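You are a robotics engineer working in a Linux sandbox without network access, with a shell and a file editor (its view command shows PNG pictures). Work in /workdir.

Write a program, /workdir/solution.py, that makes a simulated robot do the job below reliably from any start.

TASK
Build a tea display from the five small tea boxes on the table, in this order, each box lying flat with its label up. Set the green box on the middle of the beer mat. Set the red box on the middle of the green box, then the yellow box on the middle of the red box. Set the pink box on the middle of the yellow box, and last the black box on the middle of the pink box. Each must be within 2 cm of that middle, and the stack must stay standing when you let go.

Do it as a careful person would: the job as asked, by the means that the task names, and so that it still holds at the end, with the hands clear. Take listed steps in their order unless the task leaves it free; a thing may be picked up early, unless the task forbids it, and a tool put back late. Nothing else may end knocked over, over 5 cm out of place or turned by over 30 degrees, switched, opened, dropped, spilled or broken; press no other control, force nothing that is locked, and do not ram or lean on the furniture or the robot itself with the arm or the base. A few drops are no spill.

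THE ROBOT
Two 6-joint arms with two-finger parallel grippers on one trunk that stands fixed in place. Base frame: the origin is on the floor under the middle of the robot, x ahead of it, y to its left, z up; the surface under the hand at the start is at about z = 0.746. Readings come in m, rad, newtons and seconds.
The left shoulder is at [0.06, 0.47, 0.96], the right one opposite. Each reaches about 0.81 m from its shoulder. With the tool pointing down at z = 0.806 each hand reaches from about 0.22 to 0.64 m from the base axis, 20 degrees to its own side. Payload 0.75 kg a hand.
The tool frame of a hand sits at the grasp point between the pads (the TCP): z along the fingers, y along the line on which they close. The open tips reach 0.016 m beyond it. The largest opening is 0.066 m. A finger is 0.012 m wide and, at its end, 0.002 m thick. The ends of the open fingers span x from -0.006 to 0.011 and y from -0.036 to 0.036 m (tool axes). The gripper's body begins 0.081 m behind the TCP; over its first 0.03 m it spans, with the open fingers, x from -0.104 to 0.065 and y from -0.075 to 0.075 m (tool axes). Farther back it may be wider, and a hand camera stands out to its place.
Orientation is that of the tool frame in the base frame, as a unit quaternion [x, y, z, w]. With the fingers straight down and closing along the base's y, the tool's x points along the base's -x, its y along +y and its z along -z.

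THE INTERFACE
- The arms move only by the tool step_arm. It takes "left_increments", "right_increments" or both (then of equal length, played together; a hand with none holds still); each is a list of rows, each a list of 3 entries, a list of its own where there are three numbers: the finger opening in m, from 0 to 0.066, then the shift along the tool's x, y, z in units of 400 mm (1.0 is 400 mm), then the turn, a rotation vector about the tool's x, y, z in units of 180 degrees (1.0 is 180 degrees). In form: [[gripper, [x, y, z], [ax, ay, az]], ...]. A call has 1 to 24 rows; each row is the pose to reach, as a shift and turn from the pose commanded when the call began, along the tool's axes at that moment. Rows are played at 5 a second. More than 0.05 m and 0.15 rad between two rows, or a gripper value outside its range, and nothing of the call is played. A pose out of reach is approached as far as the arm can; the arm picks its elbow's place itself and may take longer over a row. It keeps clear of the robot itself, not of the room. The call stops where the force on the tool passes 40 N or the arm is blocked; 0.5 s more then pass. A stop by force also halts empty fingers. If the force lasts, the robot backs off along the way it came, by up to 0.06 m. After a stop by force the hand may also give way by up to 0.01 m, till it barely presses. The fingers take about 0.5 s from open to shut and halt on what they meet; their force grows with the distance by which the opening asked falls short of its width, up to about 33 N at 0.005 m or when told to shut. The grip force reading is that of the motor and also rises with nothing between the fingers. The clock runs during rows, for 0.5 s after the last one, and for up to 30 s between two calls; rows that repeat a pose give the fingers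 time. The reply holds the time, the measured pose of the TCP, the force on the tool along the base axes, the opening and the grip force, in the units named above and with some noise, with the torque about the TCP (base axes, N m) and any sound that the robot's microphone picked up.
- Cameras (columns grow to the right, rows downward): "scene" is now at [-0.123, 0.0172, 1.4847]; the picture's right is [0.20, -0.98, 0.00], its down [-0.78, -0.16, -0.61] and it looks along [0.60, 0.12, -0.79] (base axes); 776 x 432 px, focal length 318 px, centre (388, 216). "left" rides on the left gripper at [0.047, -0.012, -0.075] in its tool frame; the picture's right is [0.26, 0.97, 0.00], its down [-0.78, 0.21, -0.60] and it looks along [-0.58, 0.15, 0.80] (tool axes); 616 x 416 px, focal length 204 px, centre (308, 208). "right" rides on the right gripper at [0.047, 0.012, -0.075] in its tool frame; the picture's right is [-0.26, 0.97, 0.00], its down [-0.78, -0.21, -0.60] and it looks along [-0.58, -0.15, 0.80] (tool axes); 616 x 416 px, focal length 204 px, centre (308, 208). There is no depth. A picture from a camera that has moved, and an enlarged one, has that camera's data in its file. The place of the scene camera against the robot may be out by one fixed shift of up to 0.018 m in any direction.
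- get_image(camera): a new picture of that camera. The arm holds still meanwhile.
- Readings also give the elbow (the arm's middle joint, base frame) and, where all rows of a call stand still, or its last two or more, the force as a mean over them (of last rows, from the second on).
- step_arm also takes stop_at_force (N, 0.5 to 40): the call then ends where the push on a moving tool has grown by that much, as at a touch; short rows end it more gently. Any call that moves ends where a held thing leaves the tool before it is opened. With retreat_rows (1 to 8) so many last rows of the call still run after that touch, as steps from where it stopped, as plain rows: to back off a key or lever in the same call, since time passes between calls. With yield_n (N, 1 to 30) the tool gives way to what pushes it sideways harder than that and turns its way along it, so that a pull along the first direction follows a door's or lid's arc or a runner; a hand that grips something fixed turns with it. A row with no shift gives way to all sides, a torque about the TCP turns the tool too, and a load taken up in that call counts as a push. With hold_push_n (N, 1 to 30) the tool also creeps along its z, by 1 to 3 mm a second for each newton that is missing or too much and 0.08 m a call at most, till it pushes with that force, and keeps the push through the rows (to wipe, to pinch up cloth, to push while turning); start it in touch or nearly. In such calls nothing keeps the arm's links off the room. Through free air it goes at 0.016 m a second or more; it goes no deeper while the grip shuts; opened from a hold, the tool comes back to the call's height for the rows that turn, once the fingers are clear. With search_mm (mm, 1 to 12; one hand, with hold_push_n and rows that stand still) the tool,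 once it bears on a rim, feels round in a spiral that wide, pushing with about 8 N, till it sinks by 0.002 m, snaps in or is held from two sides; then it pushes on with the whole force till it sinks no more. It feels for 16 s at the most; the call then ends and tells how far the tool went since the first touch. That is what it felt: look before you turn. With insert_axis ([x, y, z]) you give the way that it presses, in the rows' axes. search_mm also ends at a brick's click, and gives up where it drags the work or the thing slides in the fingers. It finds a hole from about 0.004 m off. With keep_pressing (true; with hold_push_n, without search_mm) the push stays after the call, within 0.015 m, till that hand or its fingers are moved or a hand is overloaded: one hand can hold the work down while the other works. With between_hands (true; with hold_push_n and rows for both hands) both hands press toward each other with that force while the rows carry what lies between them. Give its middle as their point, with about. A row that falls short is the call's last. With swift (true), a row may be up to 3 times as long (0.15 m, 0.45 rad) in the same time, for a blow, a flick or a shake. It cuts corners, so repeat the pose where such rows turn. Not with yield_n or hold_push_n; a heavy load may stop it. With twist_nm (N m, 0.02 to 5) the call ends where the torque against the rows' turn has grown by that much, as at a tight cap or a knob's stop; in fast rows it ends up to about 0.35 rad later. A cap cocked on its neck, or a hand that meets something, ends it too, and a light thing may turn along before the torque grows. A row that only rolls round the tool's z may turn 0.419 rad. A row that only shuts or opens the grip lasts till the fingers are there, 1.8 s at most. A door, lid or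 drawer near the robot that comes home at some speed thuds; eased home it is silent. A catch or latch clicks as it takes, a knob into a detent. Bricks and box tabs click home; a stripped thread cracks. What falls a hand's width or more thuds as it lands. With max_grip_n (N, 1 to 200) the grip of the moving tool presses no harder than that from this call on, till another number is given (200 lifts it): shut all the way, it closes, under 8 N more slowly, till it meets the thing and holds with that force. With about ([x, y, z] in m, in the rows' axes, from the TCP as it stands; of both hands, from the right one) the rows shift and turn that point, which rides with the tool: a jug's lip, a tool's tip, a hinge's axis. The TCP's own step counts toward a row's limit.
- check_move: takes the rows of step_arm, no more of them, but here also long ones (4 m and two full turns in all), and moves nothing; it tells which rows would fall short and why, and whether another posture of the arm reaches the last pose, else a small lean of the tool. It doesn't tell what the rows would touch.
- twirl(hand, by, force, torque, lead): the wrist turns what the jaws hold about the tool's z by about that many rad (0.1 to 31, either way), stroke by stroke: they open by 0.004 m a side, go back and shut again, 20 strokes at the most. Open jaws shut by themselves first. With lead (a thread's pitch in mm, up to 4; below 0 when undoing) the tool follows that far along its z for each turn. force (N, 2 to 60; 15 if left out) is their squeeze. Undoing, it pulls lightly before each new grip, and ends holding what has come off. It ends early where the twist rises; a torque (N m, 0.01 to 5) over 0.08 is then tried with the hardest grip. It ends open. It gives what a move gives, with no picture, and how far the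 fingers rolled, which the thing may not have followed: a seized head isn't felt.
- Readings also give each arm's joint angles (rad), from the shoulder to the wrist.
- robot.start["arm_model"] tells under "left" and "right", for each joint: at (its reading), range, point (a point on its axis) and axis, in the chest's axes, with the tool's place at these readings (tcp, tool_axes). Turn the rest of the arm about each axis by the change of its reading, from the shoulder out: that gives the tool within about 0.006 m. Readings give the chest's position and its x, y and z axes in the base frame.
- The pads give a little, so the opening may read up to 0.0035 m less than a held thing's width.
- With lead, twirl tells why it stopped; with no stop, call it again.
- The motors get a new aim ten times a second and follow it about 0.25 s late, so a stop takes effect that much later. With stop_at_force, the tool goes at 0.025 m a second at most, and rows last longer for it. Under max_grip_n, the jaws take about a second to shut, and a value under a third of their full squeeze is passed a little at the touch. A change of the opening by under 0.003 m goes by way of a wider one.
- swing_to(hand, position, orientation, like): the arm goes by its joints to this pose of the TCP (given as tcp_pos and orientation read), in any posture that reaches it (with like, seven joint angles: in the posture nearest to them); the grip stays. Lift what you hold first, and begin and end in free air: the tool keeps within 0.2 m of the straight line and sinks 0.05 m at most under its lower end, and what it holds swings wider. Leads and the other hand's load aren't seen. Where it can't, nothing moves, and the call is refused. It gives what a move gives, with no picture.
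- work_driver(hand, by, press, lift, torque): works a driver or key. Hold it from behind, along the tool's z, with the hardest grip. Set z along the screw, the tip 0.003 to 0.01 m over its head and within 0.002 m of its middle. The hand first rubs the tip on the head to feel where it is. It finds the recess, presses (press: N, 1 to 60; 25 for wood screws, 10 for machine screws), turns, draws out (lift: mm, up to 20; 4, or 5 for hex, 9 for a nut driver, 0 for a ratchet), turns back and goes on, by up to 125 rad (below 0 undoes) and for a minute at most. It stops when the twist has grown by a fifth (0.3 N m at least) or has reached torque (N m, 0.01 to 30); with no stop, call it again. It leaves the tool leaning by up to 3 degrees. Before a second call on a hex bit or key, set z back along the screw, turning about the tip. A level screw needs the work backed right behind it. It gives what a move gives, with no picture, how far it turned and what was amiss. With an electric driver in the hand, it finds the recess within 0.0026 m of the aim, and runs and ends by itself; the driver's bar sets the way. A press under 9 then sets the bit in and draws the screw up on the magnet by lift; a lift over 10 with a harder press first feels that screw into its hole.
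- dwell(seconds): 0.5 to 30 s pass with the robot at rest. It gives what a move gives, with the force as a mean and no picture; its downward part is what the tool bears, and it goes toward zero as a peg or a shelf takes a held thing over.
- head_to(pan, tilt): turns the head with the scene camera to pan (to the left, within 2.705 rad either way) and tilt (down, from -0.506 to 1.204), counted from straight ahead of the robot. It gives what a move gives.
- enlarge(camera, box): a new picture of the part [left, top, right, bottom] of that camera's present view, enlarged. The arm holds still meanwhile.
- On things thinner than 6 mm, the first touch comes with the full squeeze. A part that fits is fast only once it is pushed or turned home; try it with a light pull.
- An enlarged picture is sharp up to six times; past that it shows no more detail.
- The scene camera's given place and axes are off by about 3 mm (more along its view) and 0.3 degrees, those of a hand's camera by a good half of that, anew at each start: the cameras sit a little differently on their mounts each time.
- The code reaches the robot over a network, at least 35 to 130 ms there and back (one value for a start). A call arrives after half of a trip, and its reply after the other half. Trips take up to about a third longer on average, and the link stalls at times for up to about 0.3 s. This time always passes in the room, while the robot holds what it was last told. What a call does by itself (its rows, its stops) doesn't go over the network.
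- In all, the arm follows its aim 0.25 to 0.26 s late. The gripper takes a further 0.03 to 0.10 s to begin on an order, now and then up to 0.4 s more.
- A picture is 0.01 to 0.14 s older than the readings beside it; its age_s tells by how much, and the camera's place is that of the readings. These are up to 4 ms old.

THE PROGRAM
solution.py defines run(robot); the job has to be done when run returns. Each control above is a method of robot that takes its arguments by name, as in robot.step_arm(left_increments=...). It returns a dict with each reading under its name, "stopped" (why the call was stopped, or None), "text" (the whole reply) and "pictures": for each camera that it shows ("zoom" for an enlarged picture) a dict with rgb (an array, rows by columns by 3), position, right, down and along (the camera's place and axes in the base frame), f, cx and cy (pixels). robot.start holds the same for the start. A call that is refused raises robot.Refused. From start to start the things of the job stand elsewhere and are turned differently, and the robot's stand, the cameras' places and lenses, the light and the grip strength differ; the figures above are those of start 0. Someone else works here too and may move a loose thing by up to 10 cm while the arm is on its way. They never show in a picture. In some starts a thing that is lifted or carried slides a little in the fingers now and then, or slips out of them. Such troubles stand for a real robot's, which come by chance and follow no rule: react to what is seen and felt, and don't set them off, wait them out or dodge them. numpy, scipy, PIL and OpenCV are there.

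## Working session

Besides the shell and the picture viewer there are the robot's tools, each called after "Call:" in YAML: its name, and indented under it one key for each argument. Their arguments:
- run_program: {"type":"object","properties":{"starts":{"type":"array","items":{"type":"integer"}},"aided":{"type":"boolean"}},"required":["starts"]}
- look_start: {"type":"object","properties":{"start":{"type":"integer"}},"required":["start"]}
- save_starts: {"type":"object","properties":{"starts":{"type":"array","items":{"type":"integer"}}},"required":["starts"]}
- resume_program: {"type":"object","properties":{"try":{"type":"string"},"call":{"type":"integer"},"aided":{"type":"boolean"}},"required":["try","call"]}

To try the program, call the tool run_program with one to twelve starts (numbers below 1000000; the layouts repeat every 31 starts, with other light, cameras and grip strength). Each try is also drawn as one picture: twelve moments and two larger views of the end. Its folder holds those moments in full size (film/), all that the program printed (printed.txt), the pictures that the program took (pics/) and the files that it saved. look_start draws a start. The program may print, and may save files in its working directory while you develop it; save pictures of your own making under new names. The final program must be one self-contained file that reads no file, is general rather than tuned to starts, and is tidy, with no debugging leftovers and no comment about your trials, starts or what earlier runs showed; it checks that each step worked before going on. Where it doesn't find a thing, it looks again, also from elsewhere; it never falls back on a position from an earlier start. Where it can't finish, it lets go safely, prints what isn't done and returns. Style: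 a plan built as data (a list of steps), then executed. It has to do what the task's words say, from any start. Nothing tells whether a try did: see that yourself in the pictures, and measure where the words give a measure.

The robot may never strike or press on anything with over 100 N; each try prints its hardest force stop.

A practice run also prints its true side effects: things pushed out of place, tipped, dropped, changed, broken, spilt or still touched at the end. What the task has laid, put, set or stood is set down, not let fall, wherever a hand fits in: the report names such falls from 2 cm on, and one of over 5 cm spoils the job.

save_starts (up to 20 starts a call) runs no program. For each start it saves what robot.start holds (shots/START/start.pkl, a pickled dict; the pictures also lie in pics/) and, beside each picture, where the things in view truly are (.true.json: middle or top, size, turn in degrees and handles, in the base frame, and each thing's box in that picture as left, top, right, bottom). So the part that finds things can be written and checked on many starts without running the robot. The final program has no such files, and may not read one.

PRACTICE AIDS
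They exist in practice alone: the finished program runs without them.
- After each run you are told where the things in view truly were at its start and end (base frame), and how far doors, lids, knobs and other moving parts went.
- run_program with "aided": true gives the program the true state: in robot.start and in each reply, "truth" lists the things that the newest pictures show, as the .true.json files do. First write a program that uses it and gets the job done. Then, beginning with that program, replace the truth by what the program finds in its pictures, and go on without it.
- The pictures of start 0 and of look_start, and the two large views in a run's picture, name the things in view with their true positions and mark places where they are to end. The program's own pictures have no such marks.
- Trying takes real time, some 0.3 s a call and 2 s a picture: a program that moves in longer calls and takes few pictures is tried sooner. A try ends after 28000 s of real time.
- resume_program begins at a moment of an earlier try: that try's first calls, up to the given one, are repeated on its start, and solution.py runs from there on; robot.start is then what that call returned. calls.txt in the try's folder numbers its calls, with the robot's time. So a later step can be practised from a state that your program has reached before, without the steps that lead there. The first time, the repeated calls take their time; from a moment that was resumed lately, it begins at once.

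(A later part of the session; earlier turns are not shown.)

```bash
cd /workdir; sed -n 1,420p solution.py
```

```text
"""Builds a display of five tea boxes, stacked on a beer mat.

The head camera finds the things.  Each grasp and each setting down is then
steered by the hand's own camera, because the arm's readings are too coarse
for a 60 mm box in a 66 mm opening.  Lengths are in m, angles in rad, and a
pose is a 4 x 4 matrix in the base frame unless its name says otherwise.
"""
import itertools
from collections import namedtuple
from contextlib import suppress

import cv2
import numpy as np
from numpy.linalg import inv, norm
from scipy import ndimage
from scipy.spatial.transform import Rotation

# ---------------------------------------------------------------- the job

Step = namedtuple("Step", "box onto")
PLAN = [
    Step("green", "mat"),
    Step("red", "green"),
    Step("yellow", "red"),
    Step("pink", "yellow"),
    Step("black", "pink"),
]
BOXES = [step.box for step in PLAN]
TOLERANCE = 0.02

TABLE_Z = 0.746
BOX_HALF = np.array([0.030, 0.035, 0.014])  # the label runs along x
MAT_HALF = np.array([0.0475, 0.0475, 0.0015])
LABEL_HALF = np.array([0.0256, 0.0099])
DISC_RADIUS = 0.0361
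UP = np.array([0.0, 0.0, 1.0])
DEG = np.pi / 180


class Trouble(Exception):
    """An attempt failed; the robot looks again and makes a new one."""


class TooFar(Trouble):
    """Seen from near by, a pose has turned out to be beyond the arm."""


# ---------------------------------------------------------------- geometry

def pose(axes=np.eye(3), place=(0, 0, 0)):
    matrix = np.eye(4)
    matrix[:3, :3], matrix[:3, 3] = axes, place
    return matrix


def turn(vector):
    return Rotation.from_rotvec(vector).as_matrix()


def turn_of(axes):
    return Rotation.from_matrix(axes[:3, :3]).as_rotvec()


def rot_z(angle):
    c, s = np.cos(angle), np.sin(angle)
    return np.array([[c, -s, 0], [s, c, 0], [0, 0, 1]])


def rot_y(angle):
    c, s = np.cos(angle), np.sin(angle)
    return np.array([[c, 0, s], [0, 1, 0], [-s, 0, c]])


def apply(frame, points):
    return np.asarray(points) @ frame[:3, :3].T + frame[:3, 3]


def shifted(frame, shift):
    return pose(frame[:3, :3], frame[:3, 3] + shift)


def between(a, b, share):
    axes = turn(share * turn_of(b[:3, :3] @ a[:3, :3].T)) @ a[:3, :3]
    return pose(axes, a[:3, 3] + share * (b[:3, 3] - a[:3, 3]))


def wrap(angle, period=2 * np.pi):
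    return (angle + period / 2) % period - period / 2


def bearing(vector):
    return np.arctan2(vector[1], vector[0])


def yaw_of(frame):
    return bearing(frame[:3, 0])


def apart(a, b):
    """The distance between two poses, seen from above."""
    return norm(a[:2, 3] - b[:2, 3])


def half_size(name):
    return MAT_HALF if name == "mat" else BOX_HALF


def corners(half):
    return np.array(list(itertools.product((-1, 1), repeat=3))) * half


def first(items):
    return items[0]


def ramp(value, zero, one):
    return np.clip((value - zero) / (one - zero), 0, 1)


# ---------------------------------------------------------------- pictures

# Hue (middle and half width, degrees), saturation and brightness ranges.
SHADES = {
    "green": ((130, 42), (0.17, 2), (0.08, 2)),
    "red": ((0, 17), (0.38, 2), (0.12, 2)),
    "yellow": ((60, 17), (0.28, 2), (0.2, 2)),
    "pink": ((-42, 42), (0.09, 0.55), (0.3, 2)),
    "black": ((0, 360), (-1, 0.3), (-1, 0.55)),
    "pale": ((0, 360), (-1, 0.22), (0.45, 2)),
}
# The same, where the shine of a window has washed the colour out.
SHINY_SHADES = {
    "green": ((140, 52), (0.07, 2), (0.45, 2)),
    "red": ((-10, 23), (0.1, 2), (0.45, 2)),
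    "yellow": ((66, 18), (0.14, 2), (0.45, 2)),
    "pink": ((-50, 50), (0.03, 0.55), (0.45, 2)),
    "black": ((0, 360), (-1, 0.2), (-1, 0.72)),
    "pale": SHADES["pale"],
}


def shade(rgb, name, shades=SHADES):
    """How well each colour of a picture fits a named one, from 0 to 1."""
    hsv = cv2.cvtColor((rgb + 4) / np.float32(259), cv2.COLOR_RGB2HSV)
    hue, sat, val = np.moveaxis(hsv, -1, 0)
    (middle, width), sats, vals = shades[name]
    fit = ramp(abs(wrap(hue - middle, 360)), width + 3, width - 3)
    for value, (low, high) in ((sat, sats), (val, vals)):
        fit = fit * ramp(value, low - 0.04, low + 0.04) * ramp(value, high + 0.04, high - 0.04)
    return fit.astype(np.float32)


class View:
    """A picture, freed of its camera's tint, with its pose and a mask of what is hidden in it."""

    def __init__(self, picture, camera=None, tint=1):
        rgb = np.asarray(picture["rgb"], np.float32)
        self.rgb = np.where(rgb > 252, rgb, np.minimum(rgb / np.float32(tint), 255))
        self.focal = picture["f"]
        self.centre = np.array([picture["cx"], picture["cy"]]) - 0.5
        self.camera = camera_pose(picture) if camera is None else camera
        self.clear = np.ones(self.rgb.shape[:2], np.float32)

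    def project(self, points):
        local = (np.asarray(points) - self.camera[:3, 3]) @ self.camera[:3, :3]
        return self.centre + self.focal * local[..., :2] / np.maximum(local[..., 2:], 0.004)

    def colours(self, pixels):
        return cv2.remap(self.rgb, pixels.astype(np.float32), None, cv2.INTER_LINEAR,
                         borderMode=cv2.BORDER_REPLICATE)

    def shows(self, pixels):
        return cv2.remap(self.clear, pixels.astype(np.float32), None, cv2.INTER_LINEAR)

    def hide(self, points, margin):
        """Masks the convex body with these corners, and a margin in pixels."""
        hull = cv2.convexHull(np.clip(self.project(points), -2e4, 2e4).round().astype(np.int32))
        cv2.fillConvexPoly(self.clear, hull, 0)
        cv2.polylines(self.clear, [hull], True, 0, max(1, int(2 * margin)))

    def pixels_per_m(self, point):
        return self.focal / max((point - self.camera[:3, 3]) @ self.camera[:3, 2], 0.02)


def tint_of(greys):
    """A camera's colour cast, by those of these colours that are nearly grey."""
    greys = greys[(np.ptp(greys, axis=1) < 0.28 * greys.max(axis=1)) & (greys[:, 1] > 25)]
    return greys.mean(axis=0) / greys.mean() if len(greys) else np.ones(3)


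def camera_pose(picture):
    axes = np.stack([picture["right"], picture["down"], picture["along"]], axis=1)
    return pose(Rotation.from_matrix(axes).as_matrix(), picture["position"])


# Sample points on a thing's edges, the piece of edge that each stands for, steps
# that lead out of the coloured side, and the colour of that side.
Outline = namedtuple("Outline", "points along outward colour")


def line_samples(start, end, outward, colour, count):
    share = np.linspace(0.1, 0.9, count)[:, None]
    start, end = np.asarray(start, float), np.asarray(end, float)
    return Outline(start + share * (end - start), np.tile((end - start) / count, (count, 1)),
                   np.tile(outward, (count, 1)), np.full(count, colour))


def joined(outlines):
    return Outline(*map(np.concatenate, zip(*outlines)))


def rectangle(half, height, colour, sense, spacing):
    """The edges of a level rectangle, coloured inside (sense 1) or outside (-1)."""
    axes, parts = np.eye(3), []
    for (i, k), side in itertools.product(((0, 1), (1, 0)), (-1, 1)):
        middle, reach = UP * height + side * axes[i] * half[i], axes[k] * half[k]
        parts.append(line_samples(middle - reach, middle + reach, sense * side * axes[i], colour,
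                                  int(2 * half[k] / spacing)))
    return joined(parts)


def outline(name, eye):
    """The edges of a thing that show from eye, both in the thing's own frame."""
    if name == "mat":
        angles = np.linspace(0, 2 * np.pi, 48, endpoint=False)
        spokes = np.stack([np.cos(angles), np.sin(angles), 0 * angles], axis=1)
        pieces = np.cross(UP, spokes) * DISC_RADIUS * angles[1]
        disc = Outline(UP * MAT_HALF[2] + DISC_RADIUS * spokes, pieces, spokes, np.full(48, "green"))
        return joined([disc, rectangle(MAT_HALF, MAT_HALF[2], "pale", 1, 0.008)])
    half, axes, parts = BOX_HALF, np.eye(3), []
    for i, j, k in ((0, 1, 2), (1, 2, 0), (2, 0, 1)):
        for a, b in itertools.product((-1, 1), repeat=2):
            if (a * eye[i] > half[i]) != (b * eye[j] > half[j]):
                outward = a * axes[i] + b * axes[j]
                middle, reach = outward * half, axes[k] * half[k]
                parts.append(line_samples(middle - reach, middle + reach, outward, name, int(400 * half[k])))
    if eye[2] - half[2] > 0.15 * norm(eye):
        parts.append(rectangle(LABEL_HALF, half[2], name, -1, 0.004))
    return joined(parts)


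# One finger in the tool frame, with y counted outward from its pad: the three
# edges that the hand camera sees at its tip, and the corners of its body.
FINGER_EDGES = [
    ((0.0084, 0.0036, 0.0159), (0.0146, 0.0170, -0.015), (1, 1, 0)),
    ((0.0089, 0.0, 0.0159), (-0.0009, 0.0, 0.0159), (0, 0, 1)),
    ((-0.0009, 0.0, 0.0159), (-0.0121, 0.0031, -0.015), (-1, 0, 0)),
]
FINGER_BODY = np.array([(-0.001, 0, 0.016), (0.009, 0, 0.016), (0.0084, 0.0036, 0.016),
                        (-0.027, 0.005, -0.058), (0.029, 0.002, -0.055), (0.0225, 0.035, -0.055)])
FINGER_TINT = np.array([1.03, 1.005, 0.965])  # grey, lit from below by the wood


def finger_points(points, opening, side):
    return (np.asarray(points) + (0, opening / 2, 0)) * (1, side, 1)


def finger_outline(opening):
    return joined([line_samples(finger_points(start, opening, side), finger_points(end, opening, side),
                                np.multiply(outward, (1, side, 1)), "black", 10)
                   for side in (-1, 1) for start, end, outward in FINGER_EDGES])


def hide_fingers(view, tool, opening, margin):
    for side in (-1, 1):
        view.hide(apply(tool, finger_points(FINGER_BODY, opening, side)), margin)


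def edge_offsets(view, pixels, normals, colours, reach):
    """Along each normal, how far off the given colour ends, and whether it does."""
    steps = np.arange(-reach - 2, reach + 2.01, 0.5)
    line = pixels[:, None] + steps[:, None] * normals[:, None]
    across = (normals[:, ::-1] * (1, -1))[:, None]
    profile = sum(view.colours(line + k * across) for k in (-1, 0, 1)) / 3
    inside = np.zeros(profile.shape[:2])
    for colour in set(colours):
        part = profile[colours == colour]
        inside[colours == colour] = np.maximum(shade(part, colour), 0.5 * shade(part, colour, SHINY_SHADES))
    level = np.sqrt(profile + 4)
    contrast = norm(level[:, 6:-2] - level[:, 2:-6], axis=2)
    before, after, steps = inside[:, :-8], inside[:, 8:], steps[4:-4]
    merit = contrast * before * (1.1 - after) * (1 - 0.4 * (steps / reach) ** 2)
    rows, best = np.arange(len(pixels)), merit.argmax(axis=1)
    near = np.clip(best[:, None] + np.arange(-2, 3), 1, len(steps) - 2)
    peak = near[rows, contrast[rows[:, None], near].argmax(axis=1)]
    a, b, c = (contrast[rows, peak + k] for k in (-1, 0, 1))
    fraction = np.clip(0.5 * (a - c) / np.minimum(a - 2 * b + c, -1e-6), -1, 1)
    return steps[peak] + 0.5 * fraction, merit[rows, best] > 0.25


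# length: the pixels of the outline that lie on edges of the picture; share: their
# part of the visible outline; visible: the part of the outline that is not hidden.
Fit = namedtuple("Fit", "pose length share visible")


def fit_outline(view, model, guess, slack, reach=0.005):
    """Moves a thing's pose till its outline lies on the picture's edges.

    model(eye) gives the outline; slack is how far the guess may be out, in
    shift along and turn about its own axes.
    """
    change, frame, stiffness = np.zeros(6), guess, 1 / np.square(slack)
    for span in np.geomspace(max(reach * view.pixels_per_m(guess[:3, 3]), 3), 2, 7):
        shape = model(apply(inv(frame), view.camera[:3, 3]))
        pixels = view.project(apply(frame, shape.points))
        pieces = view.project(apply(frame, shape.points + shape.along / 20)) - pixels
        outward = view.project(apply(frame, shape.points + 1e-4 * shape.outward)) - pixels
        lengths = norm(pieces, axis=1) + 1e-9
        normals = pieces[:, ::-1] * (1, -1) / lengths[:, None]
        normals[(normals * outward).sum(axis=1) < 0] *= -1
        visible = view.shows(pixels[None])[0] > 0.99
        offsets, found = edge_offsets(view, pixels, normals, shape.colour, np.ceil(span))
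        targets = pixels + offsets[:, None] * normals
        found &= visible & (view.shows(targets[None])[0] > 0.99)
        for _ in range(3):
            points = apply(frame, shape.points)
            pixels = view.project(points)
            misses = ((targets - pixels) * normals).sum(axis=1)
            by_shift = np.stack([((view.project(points + 1e-5 * axis) - pixels) * normals).sum(axis=1) / 1e-5
                                 for axis in frame[:3, :3].T], axis=1)
            slope = np.hstack([by_shift, np.cross(shape.points, by_shift)])
            weight = found / (1 + (misses / (0.35 * span)) ** 2) ** 2 / span ** 2
            change += np.linalg.solve(slope.T * weight @ slope + np.diag(stiffness),
                                      slope.T * weight @ misses - stiffness * change)
            frame = guess @ pose(turn(change[3:]), change[:3])
    close = found & (abs(misses) < max(1.2, 0.0005 * view.pixels_per_m(frame[:3, 3])))
    return Fit(frame, 20 * lengths[close].sum(), lengths[close].sum() / (lengths[visible].sum() + 1e-9), visible.mean())


def pattern_masks(name, yaw, cell):
    """Where a thing's top shows which colour, as weights seen from above."""
    side = np.arange(-int(0.066 / cell), int(0.066 / cell) + 1) * cell
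    x, y, _ = np.moveaxis(np.stack(np.broadcast_arrays(side[:, None], side, 0.0), axis=-1) @ rot_z(yaw), -1, 0)
    if name == "mat":
        radius = np.hypot(x, y)
        border = (np.maximum(abs(x), abs(y)) < MAT_HALF[0] - cell / 2) & (radius > DISC_RADIUS + cell)
        return [("green", radius < DISC_RADIUS - cell), ("pale", border)]
    flanks = [(abs(x) < BOX_HALF[0]) & (abs(y - at) < 0.011) for at in (-0.023, 0.023)]
    return [(name, flanks[0]), (name, flanks[1]), ("pale", (abs(x) < LABEL_HALF[0]) & (abs(y) < LABEL_HALF[1]))]


def search_level(view, name, middle, radius, yaws, cell=0.002):
    """The likeliest poses of a thing that lies level, at about middle's height."""
    side = np.arange(-radius - 0.05, radius + 0.05, cell)
    grid = middle + np.stack(np.broadcast_arrays(side[:, None], side, half_size(name)[2]), axis=-1)
    pixels = view.project(grid)
    rgb, shown = view.colours(pixels), view.shows(pixels)
    own = "green" if name == "mat" else name
    fits = {own: shade(rgb, own)}
    fits["pale"] = shade(rgb, "pale") * (1 - fits[own])
    if name == "pink":  # so light a colour may be overexposed
        fits[own] = np.maximum(fits[own], ramp(rgb[..., ::2].min(axis=-1), 235, 250) * ramp(rgb[..., 1], 275, 245))
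    if name != "mat":
        fits["pale"] = cv2.morphologyEx(fits["pale"], cv2.MORPH_CLOSE, np.ones((3, 3)))
    scores = np.ones((len(yaws),) + shown.shape, np.float32)
    for score, yaw in zip(scores, yaws):
        for colour, mask in pattern_masks(name, yaw, cell):
            weights = (mask / mask.sum()).astype(np.float32)
            score *= cv2.filter2D(fits[colour] * shown + 0.6 * (1 - shown), -1, weights, borderType=cv2.BORDER_CONSTANT)
    best, found = scores.max(axis=0) * shown, []
    while len(found) < 3 and best.max() > 0.12:
        i, j = np.unravel_index(best.argmax(), best.shape)
        found.append(pose(rot_z(yaws[scores[:, i, j].argmax()]), (*grid[i, j, :2], middle[2])))
        best[norm(grid[..., :2] - grid[i, j, :2], axis=-1) < 0.03] = 0
    return found


def best_fit(fits, enough):
    """The first of these fits whose share is enough, else the best; None if none is good."""
    best = None
    for fit in filter(is_good, fits):
        if best is None or fit.share > best.share:
            best = fit
        if best.share > enough:
            break
    return best


def is_good(fit):
    return fit is not None and fit.share > 0.6 and fit.visible > 0.35


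def refit(view, name, guess, slack, reach=0.005):
    """Fits a thing's outline; a second round mends a guess that was far out."""
    fit = fit_outline(view, lambda eye: outline(name, eye), guess, slack, reach)
    if fit.share > 0.92:
        return fit
    again = fit_outline(view, lambda eye: outline(name, eye), pose(guess[:3, :3], fit.pose[:3, 3]), slack, reach)
    return max(fit, again, key=lambda fit: fit.share)


def find_level(view, name, middle, radius, yaws, slack):
    """The best fit of a level thing with its print up, or None."""
    fits = (refit(view, name, guess, slack) for guess in search_level(view, name, middle, radius, yaws))
    return next(filter(is_good, fits), None)


# ---------------------------------------------------------------- the table top

# A block of something that the hands must not touch.
Solid = namedtuple("Solid", "pose half")

TABLE_HALF = 0.34
CELL = 0.005
TALLEST = 0.15


def level_grid(reach, cell):
    steps = np.arange(-round(reach / cell), round(reach / cell) + 1) * cell
    return np.stack(np.broadcast_arrays(steps[:, None], steps, 0.0), axis=-1)


def find_top(view, places):
    """The pose of the square table top that holds these places, by its four edges."""
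    grid, half = level_grid(2 * TABLE_HALF, CELL), round(TABLE_HALF / CELL)
    found = []
    for yaw in np.arange(-45, 45) * DEG:
        frame = pose(rot_z(yaw), (*places.mean(axis=0)[:2], TABLE_Z))
        pixels = view.project(apply(frame, grid))
        level, shown, score = np.sqrt(view.colours(pixels) + 4), view.shows(pixels) > 0.99, 0
```

```bash
cd /workdir; sed -n 420,860p solution.py
```

```text
        level, shown, score = np.sqrt(view.colours(pixels) + 4), view.shows(pixels) > 0.99, 0
        for axis in (0, 1):
            step = np.minimum(*(norm(np.roll(level, k, axis) - np.roll(level, -k, axis), axis=2) for k in (1, 2)))
            edge = np.where(np.roll(shown, 2, axis) & np.roll(shown, -2, axis), ramp(step, 0.3, 1.3), 0.3)
            line = ndimage.uniform_filter1d(edge, 2 * half, 1 - axis)
            score = score + np.roll(line, half, axis) + np.roll(line, -half, axis)
        for place in apply(inv(frame), places):
            score[abs(grid - place).max(axis=2) > TABLE_HALF - 0.015] = 0
        found.append((score.max(), frame @ pose(place=grid.reshape(-1, 3)[score.argmax()])))
    return max(found, key=first)[1]


def off_colour(rgb, shown):
    """Where the colour is not that of the wood, be it shaded, shining or overexposed."""
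    hsv = cv2.cvtColor((rgb + 4) / np.float32(259), cv2.COLOR_RGB2HSV)
    usual = np.median(hsv[shown], axis=0)
    hue, sat, val = wrap(hsv[..., 0] - usual[0], 360), hsv[..., 1] / usual[1], hsv[..., 2] / usual[2]
    paler = sat < 0.62 * ndimage.median_filter(np.where(shown, sat, 1), 21)
    glare = (rgb[..., 0] > 245) & ~paler
    return shown & ~glare & ((hue > 6) | (hue < -13) | (sat < 0.25) | paler | (val < 0.45))


def find_clutter(view, top):
    """What else is on the table; each thing is taken to stand upright on its near end."""
    grid = level_grid(TABLE_HALF - 0.015, CELL)
    cells, eye = apply(top, grid), view.camera[:3, 3]
    pixels = view.project(cells)
    odd = off_colour(cv2.GaussianBlur(view.colours(pixels), (0, 0), 0.7), view.shows(pixels) > 0.99)
    odd = cv2.morphologyEx(np.uint8(odd), cv2.MORPH_CLOSE, np.ones((3, 3)))
    blobs, count = ndimage.label(ndimage.binary_opening(odd, iterations=2))
    ranges, clutter = norm(cells[..., :2] - eye[:2], axis=-1), []
    for blob in (blobs == k for k in range(1, count + 1)):
        nearest, farthest = ranges[blob].min(), ranges[blob].max()
        is_cut_off = abs(grid[blob & (ranges > farthest - CELL)]).max() > grid.max() - CELL
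        height = TALLEST if is_cut_off else min(TALLEST, (eye[2] - TABLE_Z) * (1 - nearest / farthest))
        middle, size, angle = cv2.minAreaRect(np.float32(cells[blob & (ranges < nearest + 0.07), :2]))
        clutter.append(Solid(pose(rot_z(angle * DEG), (*middle, TABLE_Z)), np.append(np.add(size, CELL) / 2, height)))
    return clutter


# ---------------------------------------------------------------- the arms

SHOULDERS = {"left": np.array([0.06, 0.47, 0.96]), "right": np.array([0.06, -0.47, 0.96])}
UPPER_ARM = np.array([0.0596, 0.0, 0.3])
FOREARM, HAND = 0.3, 0.1997
CRANK = np.arctan2(UPPER_ARM[0], UPPER_ARM[2])
OPEN = 0.066
GRIP_N = 18
FAST, CARRY, SLOW = 0.18, 0.09, 0.03  # m/s
ROW_TIME, MOST_ROWS = 0.2, 24
STRETCHED = 0.9  # an elbow angle
LAG_MARGIN = np.array([1.5, 4, 4, 1, 3, 1]) / 1000

# What stands between an arm's readings and the head camera's map of the table:
# an error of each joint, then a shift, a turn about z and a change of scale.
ERROR_SPREAD = np.array([15, 12, 20, 45, 35, 45, 11, 11, 2, 15, 12]) / 1000
ERROR_DRIFT = np.array([0, 0, 0, 0, 0, 0, 1.5, 1.5, 0.8, 10, 0]) / 1000
SIGHT_NOISE = np.array([0.3, 0.3, 0.3, 10, 10, 4]) / 1000


def tool_axes(heading, lean):
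    """Fingers down, closing across the heading, with the tips leant toward it."""
    return rot_z(heading) @ rot_y(-lean) @ np.diag([-1.0, 1.0, -1.0])


def links(side, joints):
    """The elbow's place and the tool's pose at these joint angles."""
    waist, shoulder, elbow, swivel, pitch, roll = joints
    upper = rot_z(waist) @ rot_y(shoulder)
    fore = upper @ rot_y(elbow)
    axes = fore @ rot_z(swivel) @ rot_y(pitch) @ rot_z(roll)
    bend = SHOULDERS[side] + upper @ UPPER_ARM
    return bend, pose(axes, bend + FOREARM * fore[:, 2] + HAND * axes[:, 2])


def joints_for(side, tool):
    """The joint angles, elbow up, for a pose; past the reach the arm is straight."""
    wrist = tool[:3, 3] - HAND * tool[:3, 2] - SHOULDERS[side]
    upper = norm(UPPER_ARM)
    bend = np.arccos(np.clip((wrist @ wrist - upper ** 2 - FOREARM ** 2) / (2 * upper * FOREARM), -1, 1))
    rise = np.arctan2(norm(wrist[:2]), wrist[2]) - np.arctan2(FOREARM * np.sin(bend), upper + FOREARM * np.cos(bend))
    rest = (rot_z(bearing(wrist)) @ rot_y(rise + bend)).T @ tool[:3, :3]
    return np.array([bearing(wrist), rise - CRANK, bend + CRANK, bearing(rest[:, 2]),
                     np.arccos(np.clip(rest[2, 2], -1, 1)), np.arctan2(rest[2, 1], -rest[2, 0])])


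def mapped(tool, errors):
    """A pose of the tool as it lies on the head camera's map."""
    scale = 1 + errors[10] * (1 - UP)
    return pose(rot_z(errors[9]) @ tool[:3, :3], tool[:3, 3] * scale + errors[6:9])


def unmapped(tool, errors):
    scale = 1 + errors[10] * (1 - UP)
    return pose(rot_z(-errors[9]) @ tool[:3, :3], (tool[:3, 3] - errors[6:9]) / scale)


def lag_limits(joints):
    """How far friction and weight keep each joint off its aim, going up and down."""
    a, b, c = np.sin([joints[1] + CRANK, joints[1] + joints[2], joints[1] + joints[2] + joints[4]])
    going_up = [-5, 0.7 + 8.8 * a - 5.4 * b + 3.2 * c, -7 + 4.3 * b + 5.3 * c, -3.4, -5.6 + 7.4 * c, -4.5]
    going_down = [4.6, 21 + 27 * a + 7.5 * b + 6.3 * c, -23.6 + 44 * b - 10.2 * c, 3.4, 5.9 + 3.9 * c, 4.5]
    return np.array([going_up, going_down]) / 1000


def stepped(poses, shift, angle):
    """The way through these poses, after the first, in steps no longer than given."""
    way = []
    for a, b in zip(poses, poses[1:]):
        count = int(max(norm(b[:3, 3] - a[:3, 3]) / shift, norm(turn_of(inv(a) @ b)) / angle)) + 1
        way += [between(a, b, k / count) for k in range(1, count + 1)]
    return way


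class Arm:
    """One arm, with what has been learnt of the errors of its readings."""

    def __init__(self, robot, side):
        self.robot, self.side = robot, side
        self.note(robot.start)
        self.aim, self.sag, self.opening = self.reading, 0, OPEN
        self.errors, self.doubt = 0 * ERROR_SPREAD, np.diag(ERROR_SPREAD ** 2)
        self.tried = []
        self.given_mount = inv(self.reading) @ camera_pose(robot.start["pictures"][side])
        self.mount, self.mount_share = self.given_mount, 0.6
        view = View(robot.start["pictures"][side], self.mount)
        hide_fingers(view, pose(), OPEN, 0)
        self.tint = tint_of(view.rgb[ndimage.binary_erosion(view.clear == 0, iterations=6)]) / FINGER_TINT

    def note(self, reply):
        axes = Rotation.from_quat(reply[self.side + "_orientation"]).as_matrix()
        self.reading = pose(axes, reply[self.side + "_tcp_pos"])
        self.width = reply[self.side + "_gripper_width"]
        self.stopped = reply["stopped"]

    def tool_with(self, errors):
        return mapped(links(self.side, joints_for(self.side, self.reading) + errors[:6])[1], errors)

    @property
    def tool(self):
        """Where the tool is among the things, as far as is known."""
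        return self.tool_with(self.errors)

    @property
    def holds(self):
        return self.opening == 0 and self.width > 0.02

    def joints_at(self, tool):
        return joints_for(self.side, unmapped(tool, self.errors)) - self.errors[:6]

    def learn(self, seen, thing):
        """Mends the errors (a Kalman step) by a known thing that the hand saw at seen.

        Tells whether it did, which it doesn't if no error can explain the miss.
        """
        from_tool = inv(self.tool) @ seen

        def miss(errors):
            found = self.tool_with(errors) @ from_tool
            return np.append(thing[:3, 3] - found[:3, 3], turn_of(thing @ inv(found)))

        now = miss(self.errors)
        slope = np.stack([now - miss(self.errors + step) for step in 1e-5 * np.eye(len(self.errors))], axis=1) / 1e-5
        doubt = self.doubt + np.diag(ERROR_DRIFT ** 2)
        noise = SIGHT_NOISE * max(norm((inv(self.mount) @ from_tool)[:3, 3]) / 0.16, 1) ** 2
        spread = slope @ doubt @ slope.T + np.diag(noise ** 2)
        if norm(now[:3]) > 0.006 + 3 * np.sqrt(np.trace(spread[:3, :3])):
            return False
        gain = doubt @ slope.T @ inv(spread)
        self.errors, self.doubt = self.errors + gain @ now, doubt - gain @ slope @ doubt
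        return True

    def play(self, aims, **options):
        aims = stepped([self.aim] + aims, 0.047, 0.14)
        for first in range(0, len(aims), MOST_ROWS):
            part = aims[first:first + MOST_ROWS]
            steps = [inv(self.aim) @ aim for aim in part]
            rows = [[self.opening, (step[:3, 3] / 0.4).round(6).tolist(), (turn_of(step) / np.pi).round(6).tolist()]
                    for step in steps]
            self.note(self.robot.step_arm(**{self.side + "_increments": rows}, **options))
            if self.stopped:
                self.halt()
            self.aim = part[-1]

    def halt(self):
        """After a stop the arm's aim is its reading, and the motors bear its weight beyond that."""
        self.aim, self.sag = self.reading, lag_limits(joints_for(self.side, self.reading)).mean(axis=0)
        raise Trouble(f"the {self.side} arm was {self.stopped}")

    def aims_for(self, way):
        """The aims that take the tool along a way, each joint being led by its lag."""
        joints = joints_for(self.side, self.reading)
        lag, limits, aims = joints - joints_for(self.side, self.aim), lag_limits(joints) - self.sag, []
        for wanted in map(self.joints_at, way):
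            up, down = wanted - joints > 0.0008, wanted - joints < -0.0008
            excess, limits = lag - limits, lag_limits(wanted) - self.sag
            lag = np.select([up, down], [limits[0] + np.minimum(excess[0], LAG_MARGIN),
                                         limits[1] + np.maximum(excess[1], -LAG_MARGIN)], lag)
            joints = np.where(up | down, wanted, joints)
            aims.append(links(self.side, joints - lag)[1])
        return aims + aims[-1:]

    def move(self, *goals, speed=SLOW):
        """Goes through the goals in straight lines; a stretched arm's friction may stop it a few times."""
        way = stepped([self.tool, *goals], speed * ROW_TIME, 4 * speed * ROW_TIME + 0.01)
        for spare in (3, 2, 1, 0):
            try:
                return self.play(self.aims_for(way))
            except Trouble:
                if not spare or "force" not in self.stopped or self.joints_at(self.tool)[2] > STRETCHED:
                    raise
                way = way[np.argmin([norm((tool - self.tool)[:3, 3]) for tool in way]):]

    def settle(self, goal, within):
        """Edges up to a near goal till the tool is within that much along each of its axes."""
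        for _ in range(5):
            if (abs((inv(goal) @ self.tool)[:3, 3]) < within).all():
                return
            self.move(goal)

    def sink(self, goal, within):
        """Goes down to a goal in two goes at most; tells whether it came within that height."""
        for _ in range(2):
            self.move(goal)
            if self.tool[2, 3] < goal[2, 3] + within:
                return True
        return False

    def set_fingers(self, opening):
        self.opening = opening
        self.play([self.aim] * 4, max_grip_n=GRIP_N)

    def swing(self, tool):
        joints = joints_for(self.side, tool) * ((-1, 1, 1, -1, 1, -1) if self.side == "left" else 1)
        try:
            self.note(self.robot.swing_to(hand=self.side, position=tool[:3, 3].tolist(),
                                          orientation=Rotation.from_matrix(tool[:3, :3]).as_quat().tolist(),
                                          like=np.insert(joints, 2, 0).tolist()))
        except self.robot.Refused:
            self.move(tool, speed=FAST)
            return
        if self.stopped:
            self.halt()
        self.aim, self.sag = tool, 0

    def view(self):
        """A new picture from the hand, with the fingers masked."""
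        picture = self.robot.get_image(camera=self.side)["pictures"][self.side]
        self.reading = camera_pose(picture) @ inv(self.given_mount)
        if self.mount_share < 0.8 and self.opening == OPEN:
            self.calibrate(picture)
        view = View(picture, self.tool @ self.mount, self.tint)
        hide_fingers(view, self.tool, self.width, 3)
        return view

    def calibrate(self, picture):
        """Finds the camera's place on the gripper from where it sees the fingertips."""
        view = View(picture, self.mount, self.tint)
        fits = [fit_outline(view, lambda eye: finger_outline(OPEN), pose(place=depth * self.mount[:3, 2]),
                            [0.002] * 3 + [1e-4] * 3, reach=0.004) for depth in (0, -0.003, 0.003)]
        best = max(fits, key=lambda fit: fit.share)
        if best.share > self.mount_share:
            self.mount, self.mount_share = shifted(self.mount, -best.pose[:3, 3]), best.share


# ---------------------------------------------------------------- the table

GAZES = [(0.0, 0.88), (0.3, 0.98), (-0.3, 0.98)]  # the head's pan and tilt
WORKSPACE = np.array([(x, y, TABLE_Z) for x in (0.2, 0.95) for y in (-0.55, 0.55)])
PLATE_FRONT, PLATE_TOP = 0.167, 0.85  # the plate that carries the arms
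PLATE = np.array([(x, y, 0.835) for x in (0.02, PLATE_FRONT) for y in (-0.7, 0.7)])
PLATE_PATCH = np.array([[(x, y / 100, 0.833) for x in (0.1, 0.12, 0.14)] for y in range(-20, 21)])  # plain grey
LEVEL_SLACK = [0.02, 0.02, 1e-4, 1e-3, 1e-3, 0.3]
ANY_YAW = np.arange(0, 180, 15) * DEG


def top_of(name, thing):
    return apply(thing, corners(half_size(name)))[:, 2].max()


class Table:
    """Where the things were last seen, and what else is on the table."""

    def __init__(self, robot):
        self.robot = robot
        self.things, self.missing = {}, []
        self.top, self.clutter, self.charted = None, [], 0
        self.gaze, self.wide, self.overview = None, None, None
        view = View(robot.start["pictures"]["scene"])
        pixels = view.project(PLATE_PATCH)
        self.tint = tint_of(view.colours(pixels)[view.shows(pixels) > 0.99])

    def head_view(self, gaze, points):
        """An enlarged picture that holds these points."""
        if gaze != self.gaze:
            self.robot.head_to(pan=gaze[0], tilt=gaze[1])
            self.gaze, self.wide = gaze, View(self.robot.get_image(camera="scene")["pictures"]["scene"])
        pixels, size = self.wide.project(points), self.wide.clear.shape[::-1]
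        box = np.clip([pixels.min(axis=0), pixels.max(axis=0)], 0, size).astype(int)
        return View(self.robot.enlarge(camera="scene", box=box.ravel().tolist())["pictures"]["zoom"], tint=self.tint)

    def surroundings(self):
        if len(self.things) <= len(BOXES):
            return WORKSPACE
        return np.vstack([thing[:3, 3] + corners(np.array([0.08, 0.08, 0.02])) for thing in self.things.values()])

    def survey(self):
        """Finds all things anew with the head's camera."""
        self.missing = BOXES + ["mat"]
        for gaze, points in [(GAZES[0], self.surroundings())] + [(gaze, WORKSPACE) for gaze in GAZES]:
            if self.missing:
                view = self.head_view(gaze, points)
                self.search(view)
                if gaze == GAZES[0]:
                    self.overview = view

    def chart(self):
        """Finds the table's edges and what stands on it beside the things, once more of those are known."""
        if len(self.things) > self.charted:
            view, self.charted = self.overview, len(self.things)
            view.hide(PLATE, 3)
            for name, thing in self.things.items():
                view.hide(apply(thing, corners(half_size(name) + 0.006)), 2)
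            self.top = find_top(view, np.array([thing[:3, 3] for thing in self.things.values()]))
            self.clutter = find_clutter(view, self.top)

    def search(self, view):
        """Looks for the missing things, nearest first, as they hide those behind."""
        eye = view.camera[:3, 3]
        for name in sorted(BOXES + ["mat"], key=lambda name: norm(self.things.get(name, pose())[:3, 3] - eye)):
            if name in self.missing:
                thing = self.locate(view, name)
                if thing is None:
                    continue
                self.things[name] = thing
                self.missing.remove(name)
            if name != "mat":
                view.hide(apply(self.things[name], corners(BOX_HALF)), 1.5)

    def locate(self, view, name):
        last, half = self.things.get(name), half_size(name)[2]
        places, fits = [(np.array([0.55, 0, TABLE_Z + half]), 0.55)], []
        if last is not None:
            fits.append(refit(view, name, last, LEVEL_SLACK))
            if fits[0].share > 0.75 and fits[0].visible > 0.15:
                return fits[0].pose
            places.insert(0, (last[:3, 3], 0.04))
        places += [(self.things[box][:3, 3] + 2 * half * UP, 0.04) for box in BOXES
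                   if box not in self.missing and name != "mat"]
        fits += [find_level(view, name, middle, radius, ANY_YAW, LEVEL_SLACK) for middle, radius in places]
        if any(map(is_good, fits)):
            return best_fit(fits, 1).pose
        if last is not None and any(box not in self.missing for box in self.loads(name)):
            return last
        return None

    def loads(self, name):
        """The boxes that lie on a thing."""
        thing = self.things[name]
        reach = half_size(name)[1] + BOX_HALF[0] - 0.01
        return [box for box in BOXES if box in self.things and box != name and apart(self.things[box], thing) < reach
                and -0.005 < self.things[box][2, 3] - top_of(name, thing) - BOX_HALF[2] < 0.01]

    def is_done(self, step):
        if set(step) & set(self.missing):
            return False
        box, base = self.things[step.box], self.things[step.onto]
        allowed = TOLERANCE * (0.85 if self.loads(step.box) else 0.5)
        return step.box in self.loads(step.onto) and box[2, 2] > 0.99 and apart(box, base) < allowed

    def depth_inside(self, points):
        """How far points are from the table's edge, or from the plate that juts over it."""
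        return np.minimum(TABLE_HALF - abs(apply(inv(self.top), points)[..., :2]).max(axis=-1),
                          points[..., 0] - PLATE_FRONT - 0.04)


# ---------------------------------------------------------------- choosing a move

# Carry: take a box at grip, bring it along way, let go at release over onto
# (None for the bare table).  Slide: draw a box along by a fingertip.
Carry = namedtuple("Carry", "arm box grip way release onto")
Slide = namedtuple("Slide", "arm box way opening shift")

LEANS = np.arange(0, 46, 7.5) * DEG
SHUT = 0.004
# The hand's lean, roll and opening for a slide.  Leant far, a fingertip grips badly, so the
# hand rolls till one finger's pad lies on the box and the other finger hangs before it.
STROKES = ([(lean * DEG, 0, SHUT) for lean in (0, 12, 24, 33, 39)]
           + [(lean * DEG, roll * DEG, 0.021 / np.sin(lean * DEG)) for lean in (33, 39, 44, 48) for roll in (-90, 90)])
SWERVES = (0, -0.3, 0.3, -0.7, 0.7, -1.2, 1.2)
JOINT_RANGES = np.array([(-2.0, -1.6, 0.72, -2.0, 0.25, -2.9), (2.0, 1.2, 2.75, 2.0, 2.1, 2.9)])
EASY_REACH = 0.57
TRAVEL_Z = 0.96
EXTRA_CARRY, EXTRA_SLIDE = 4.0, 3.0  # what one more move costs, in units of effort

# The hand and a held box as balls: x, y, z and radius.
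FINGER_BALLS = np.array([(4, 2, 11, 5), (2, 6, -3, 9), (1, 9, -18, 14), (0, 14, -35, 20), (0, 14, -55, 25)]) / 1000
BODY_BALLS = np.array([(x, y, -98, 24) for x in (-15, 15) for y in (-55, -20, 20, 55)]
                      + [(55, -12, -83, 17), (55, 12, -83, 17), (-80, 0, -105, 30), (-50, 0, -110, 30),
                         (0, 0, -135, 40), (0, 0, -170, 40), (0, 0, -200, 40)]) / 1000
BOX_BALLS = np.array([(x, y, 0, 14) for x in (-19, 0, 19) for y in (-24, 0, 24)]) / 1000
BOX_SOLE = np.array([(x, y, -1) for x in np.linspace(-1, 1, 5) for y in np.linspace(-1, 1, 5)]) * BOX_HALF


def ahead(heading):
    return np.array([np.cos(heading), np.sin(heading), 0])


def lean_of(tool):
    return np.arccos(min(-tool[2, 2], 1))


def grip_pose(middle, heading, lean):
    """The tool's pose on a lying box whose long sides run along the heading."""
    return pose(tool_axes(heading, lean), middle + 0.009 * UP - 0.014 * lean * ahead(heading))


def stroke_pose(spot, heading, lean, roll, opening):
    """The tool's pose with a fingertip on a spot."""
    axes = tool_axes(heading, lean) @ rot_z(roll)
    return pose(axes, spot - axes @ (0.008 * np.cos(roll), opening / 2 * np.sin(roll), 0.016))


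def hover_pose(tool):
    """Short of a pose, with what lies there in the middle of the hand's picture."""
    back = UP - tool[:3, 2]
    return shifted(tool, 0.09 * back / norm(back))


def lookout_ways(arm, release):
    """The two ways in to a pose beside a stack, from which the hand's camera sees it past the held box."""
    across = release[:3, 1]
    forward = np.cross(across, UP)
    for side in (-1, 1):
        beside = shifted(release, 0.035 * UP + (0.015 + side * arm.mount[1, 3] - 0.05 * lean_of(release)) * forward)
        yield [shifted(beside, gap * side * across) for gap in (0.125, 0.1)]


def at_height(arm, tool, height):
    """The pose at another height, drawn in as far as the reach up there demands."""
    moved = shifted(tool, (height - tool[2, 3]) * UP)
```

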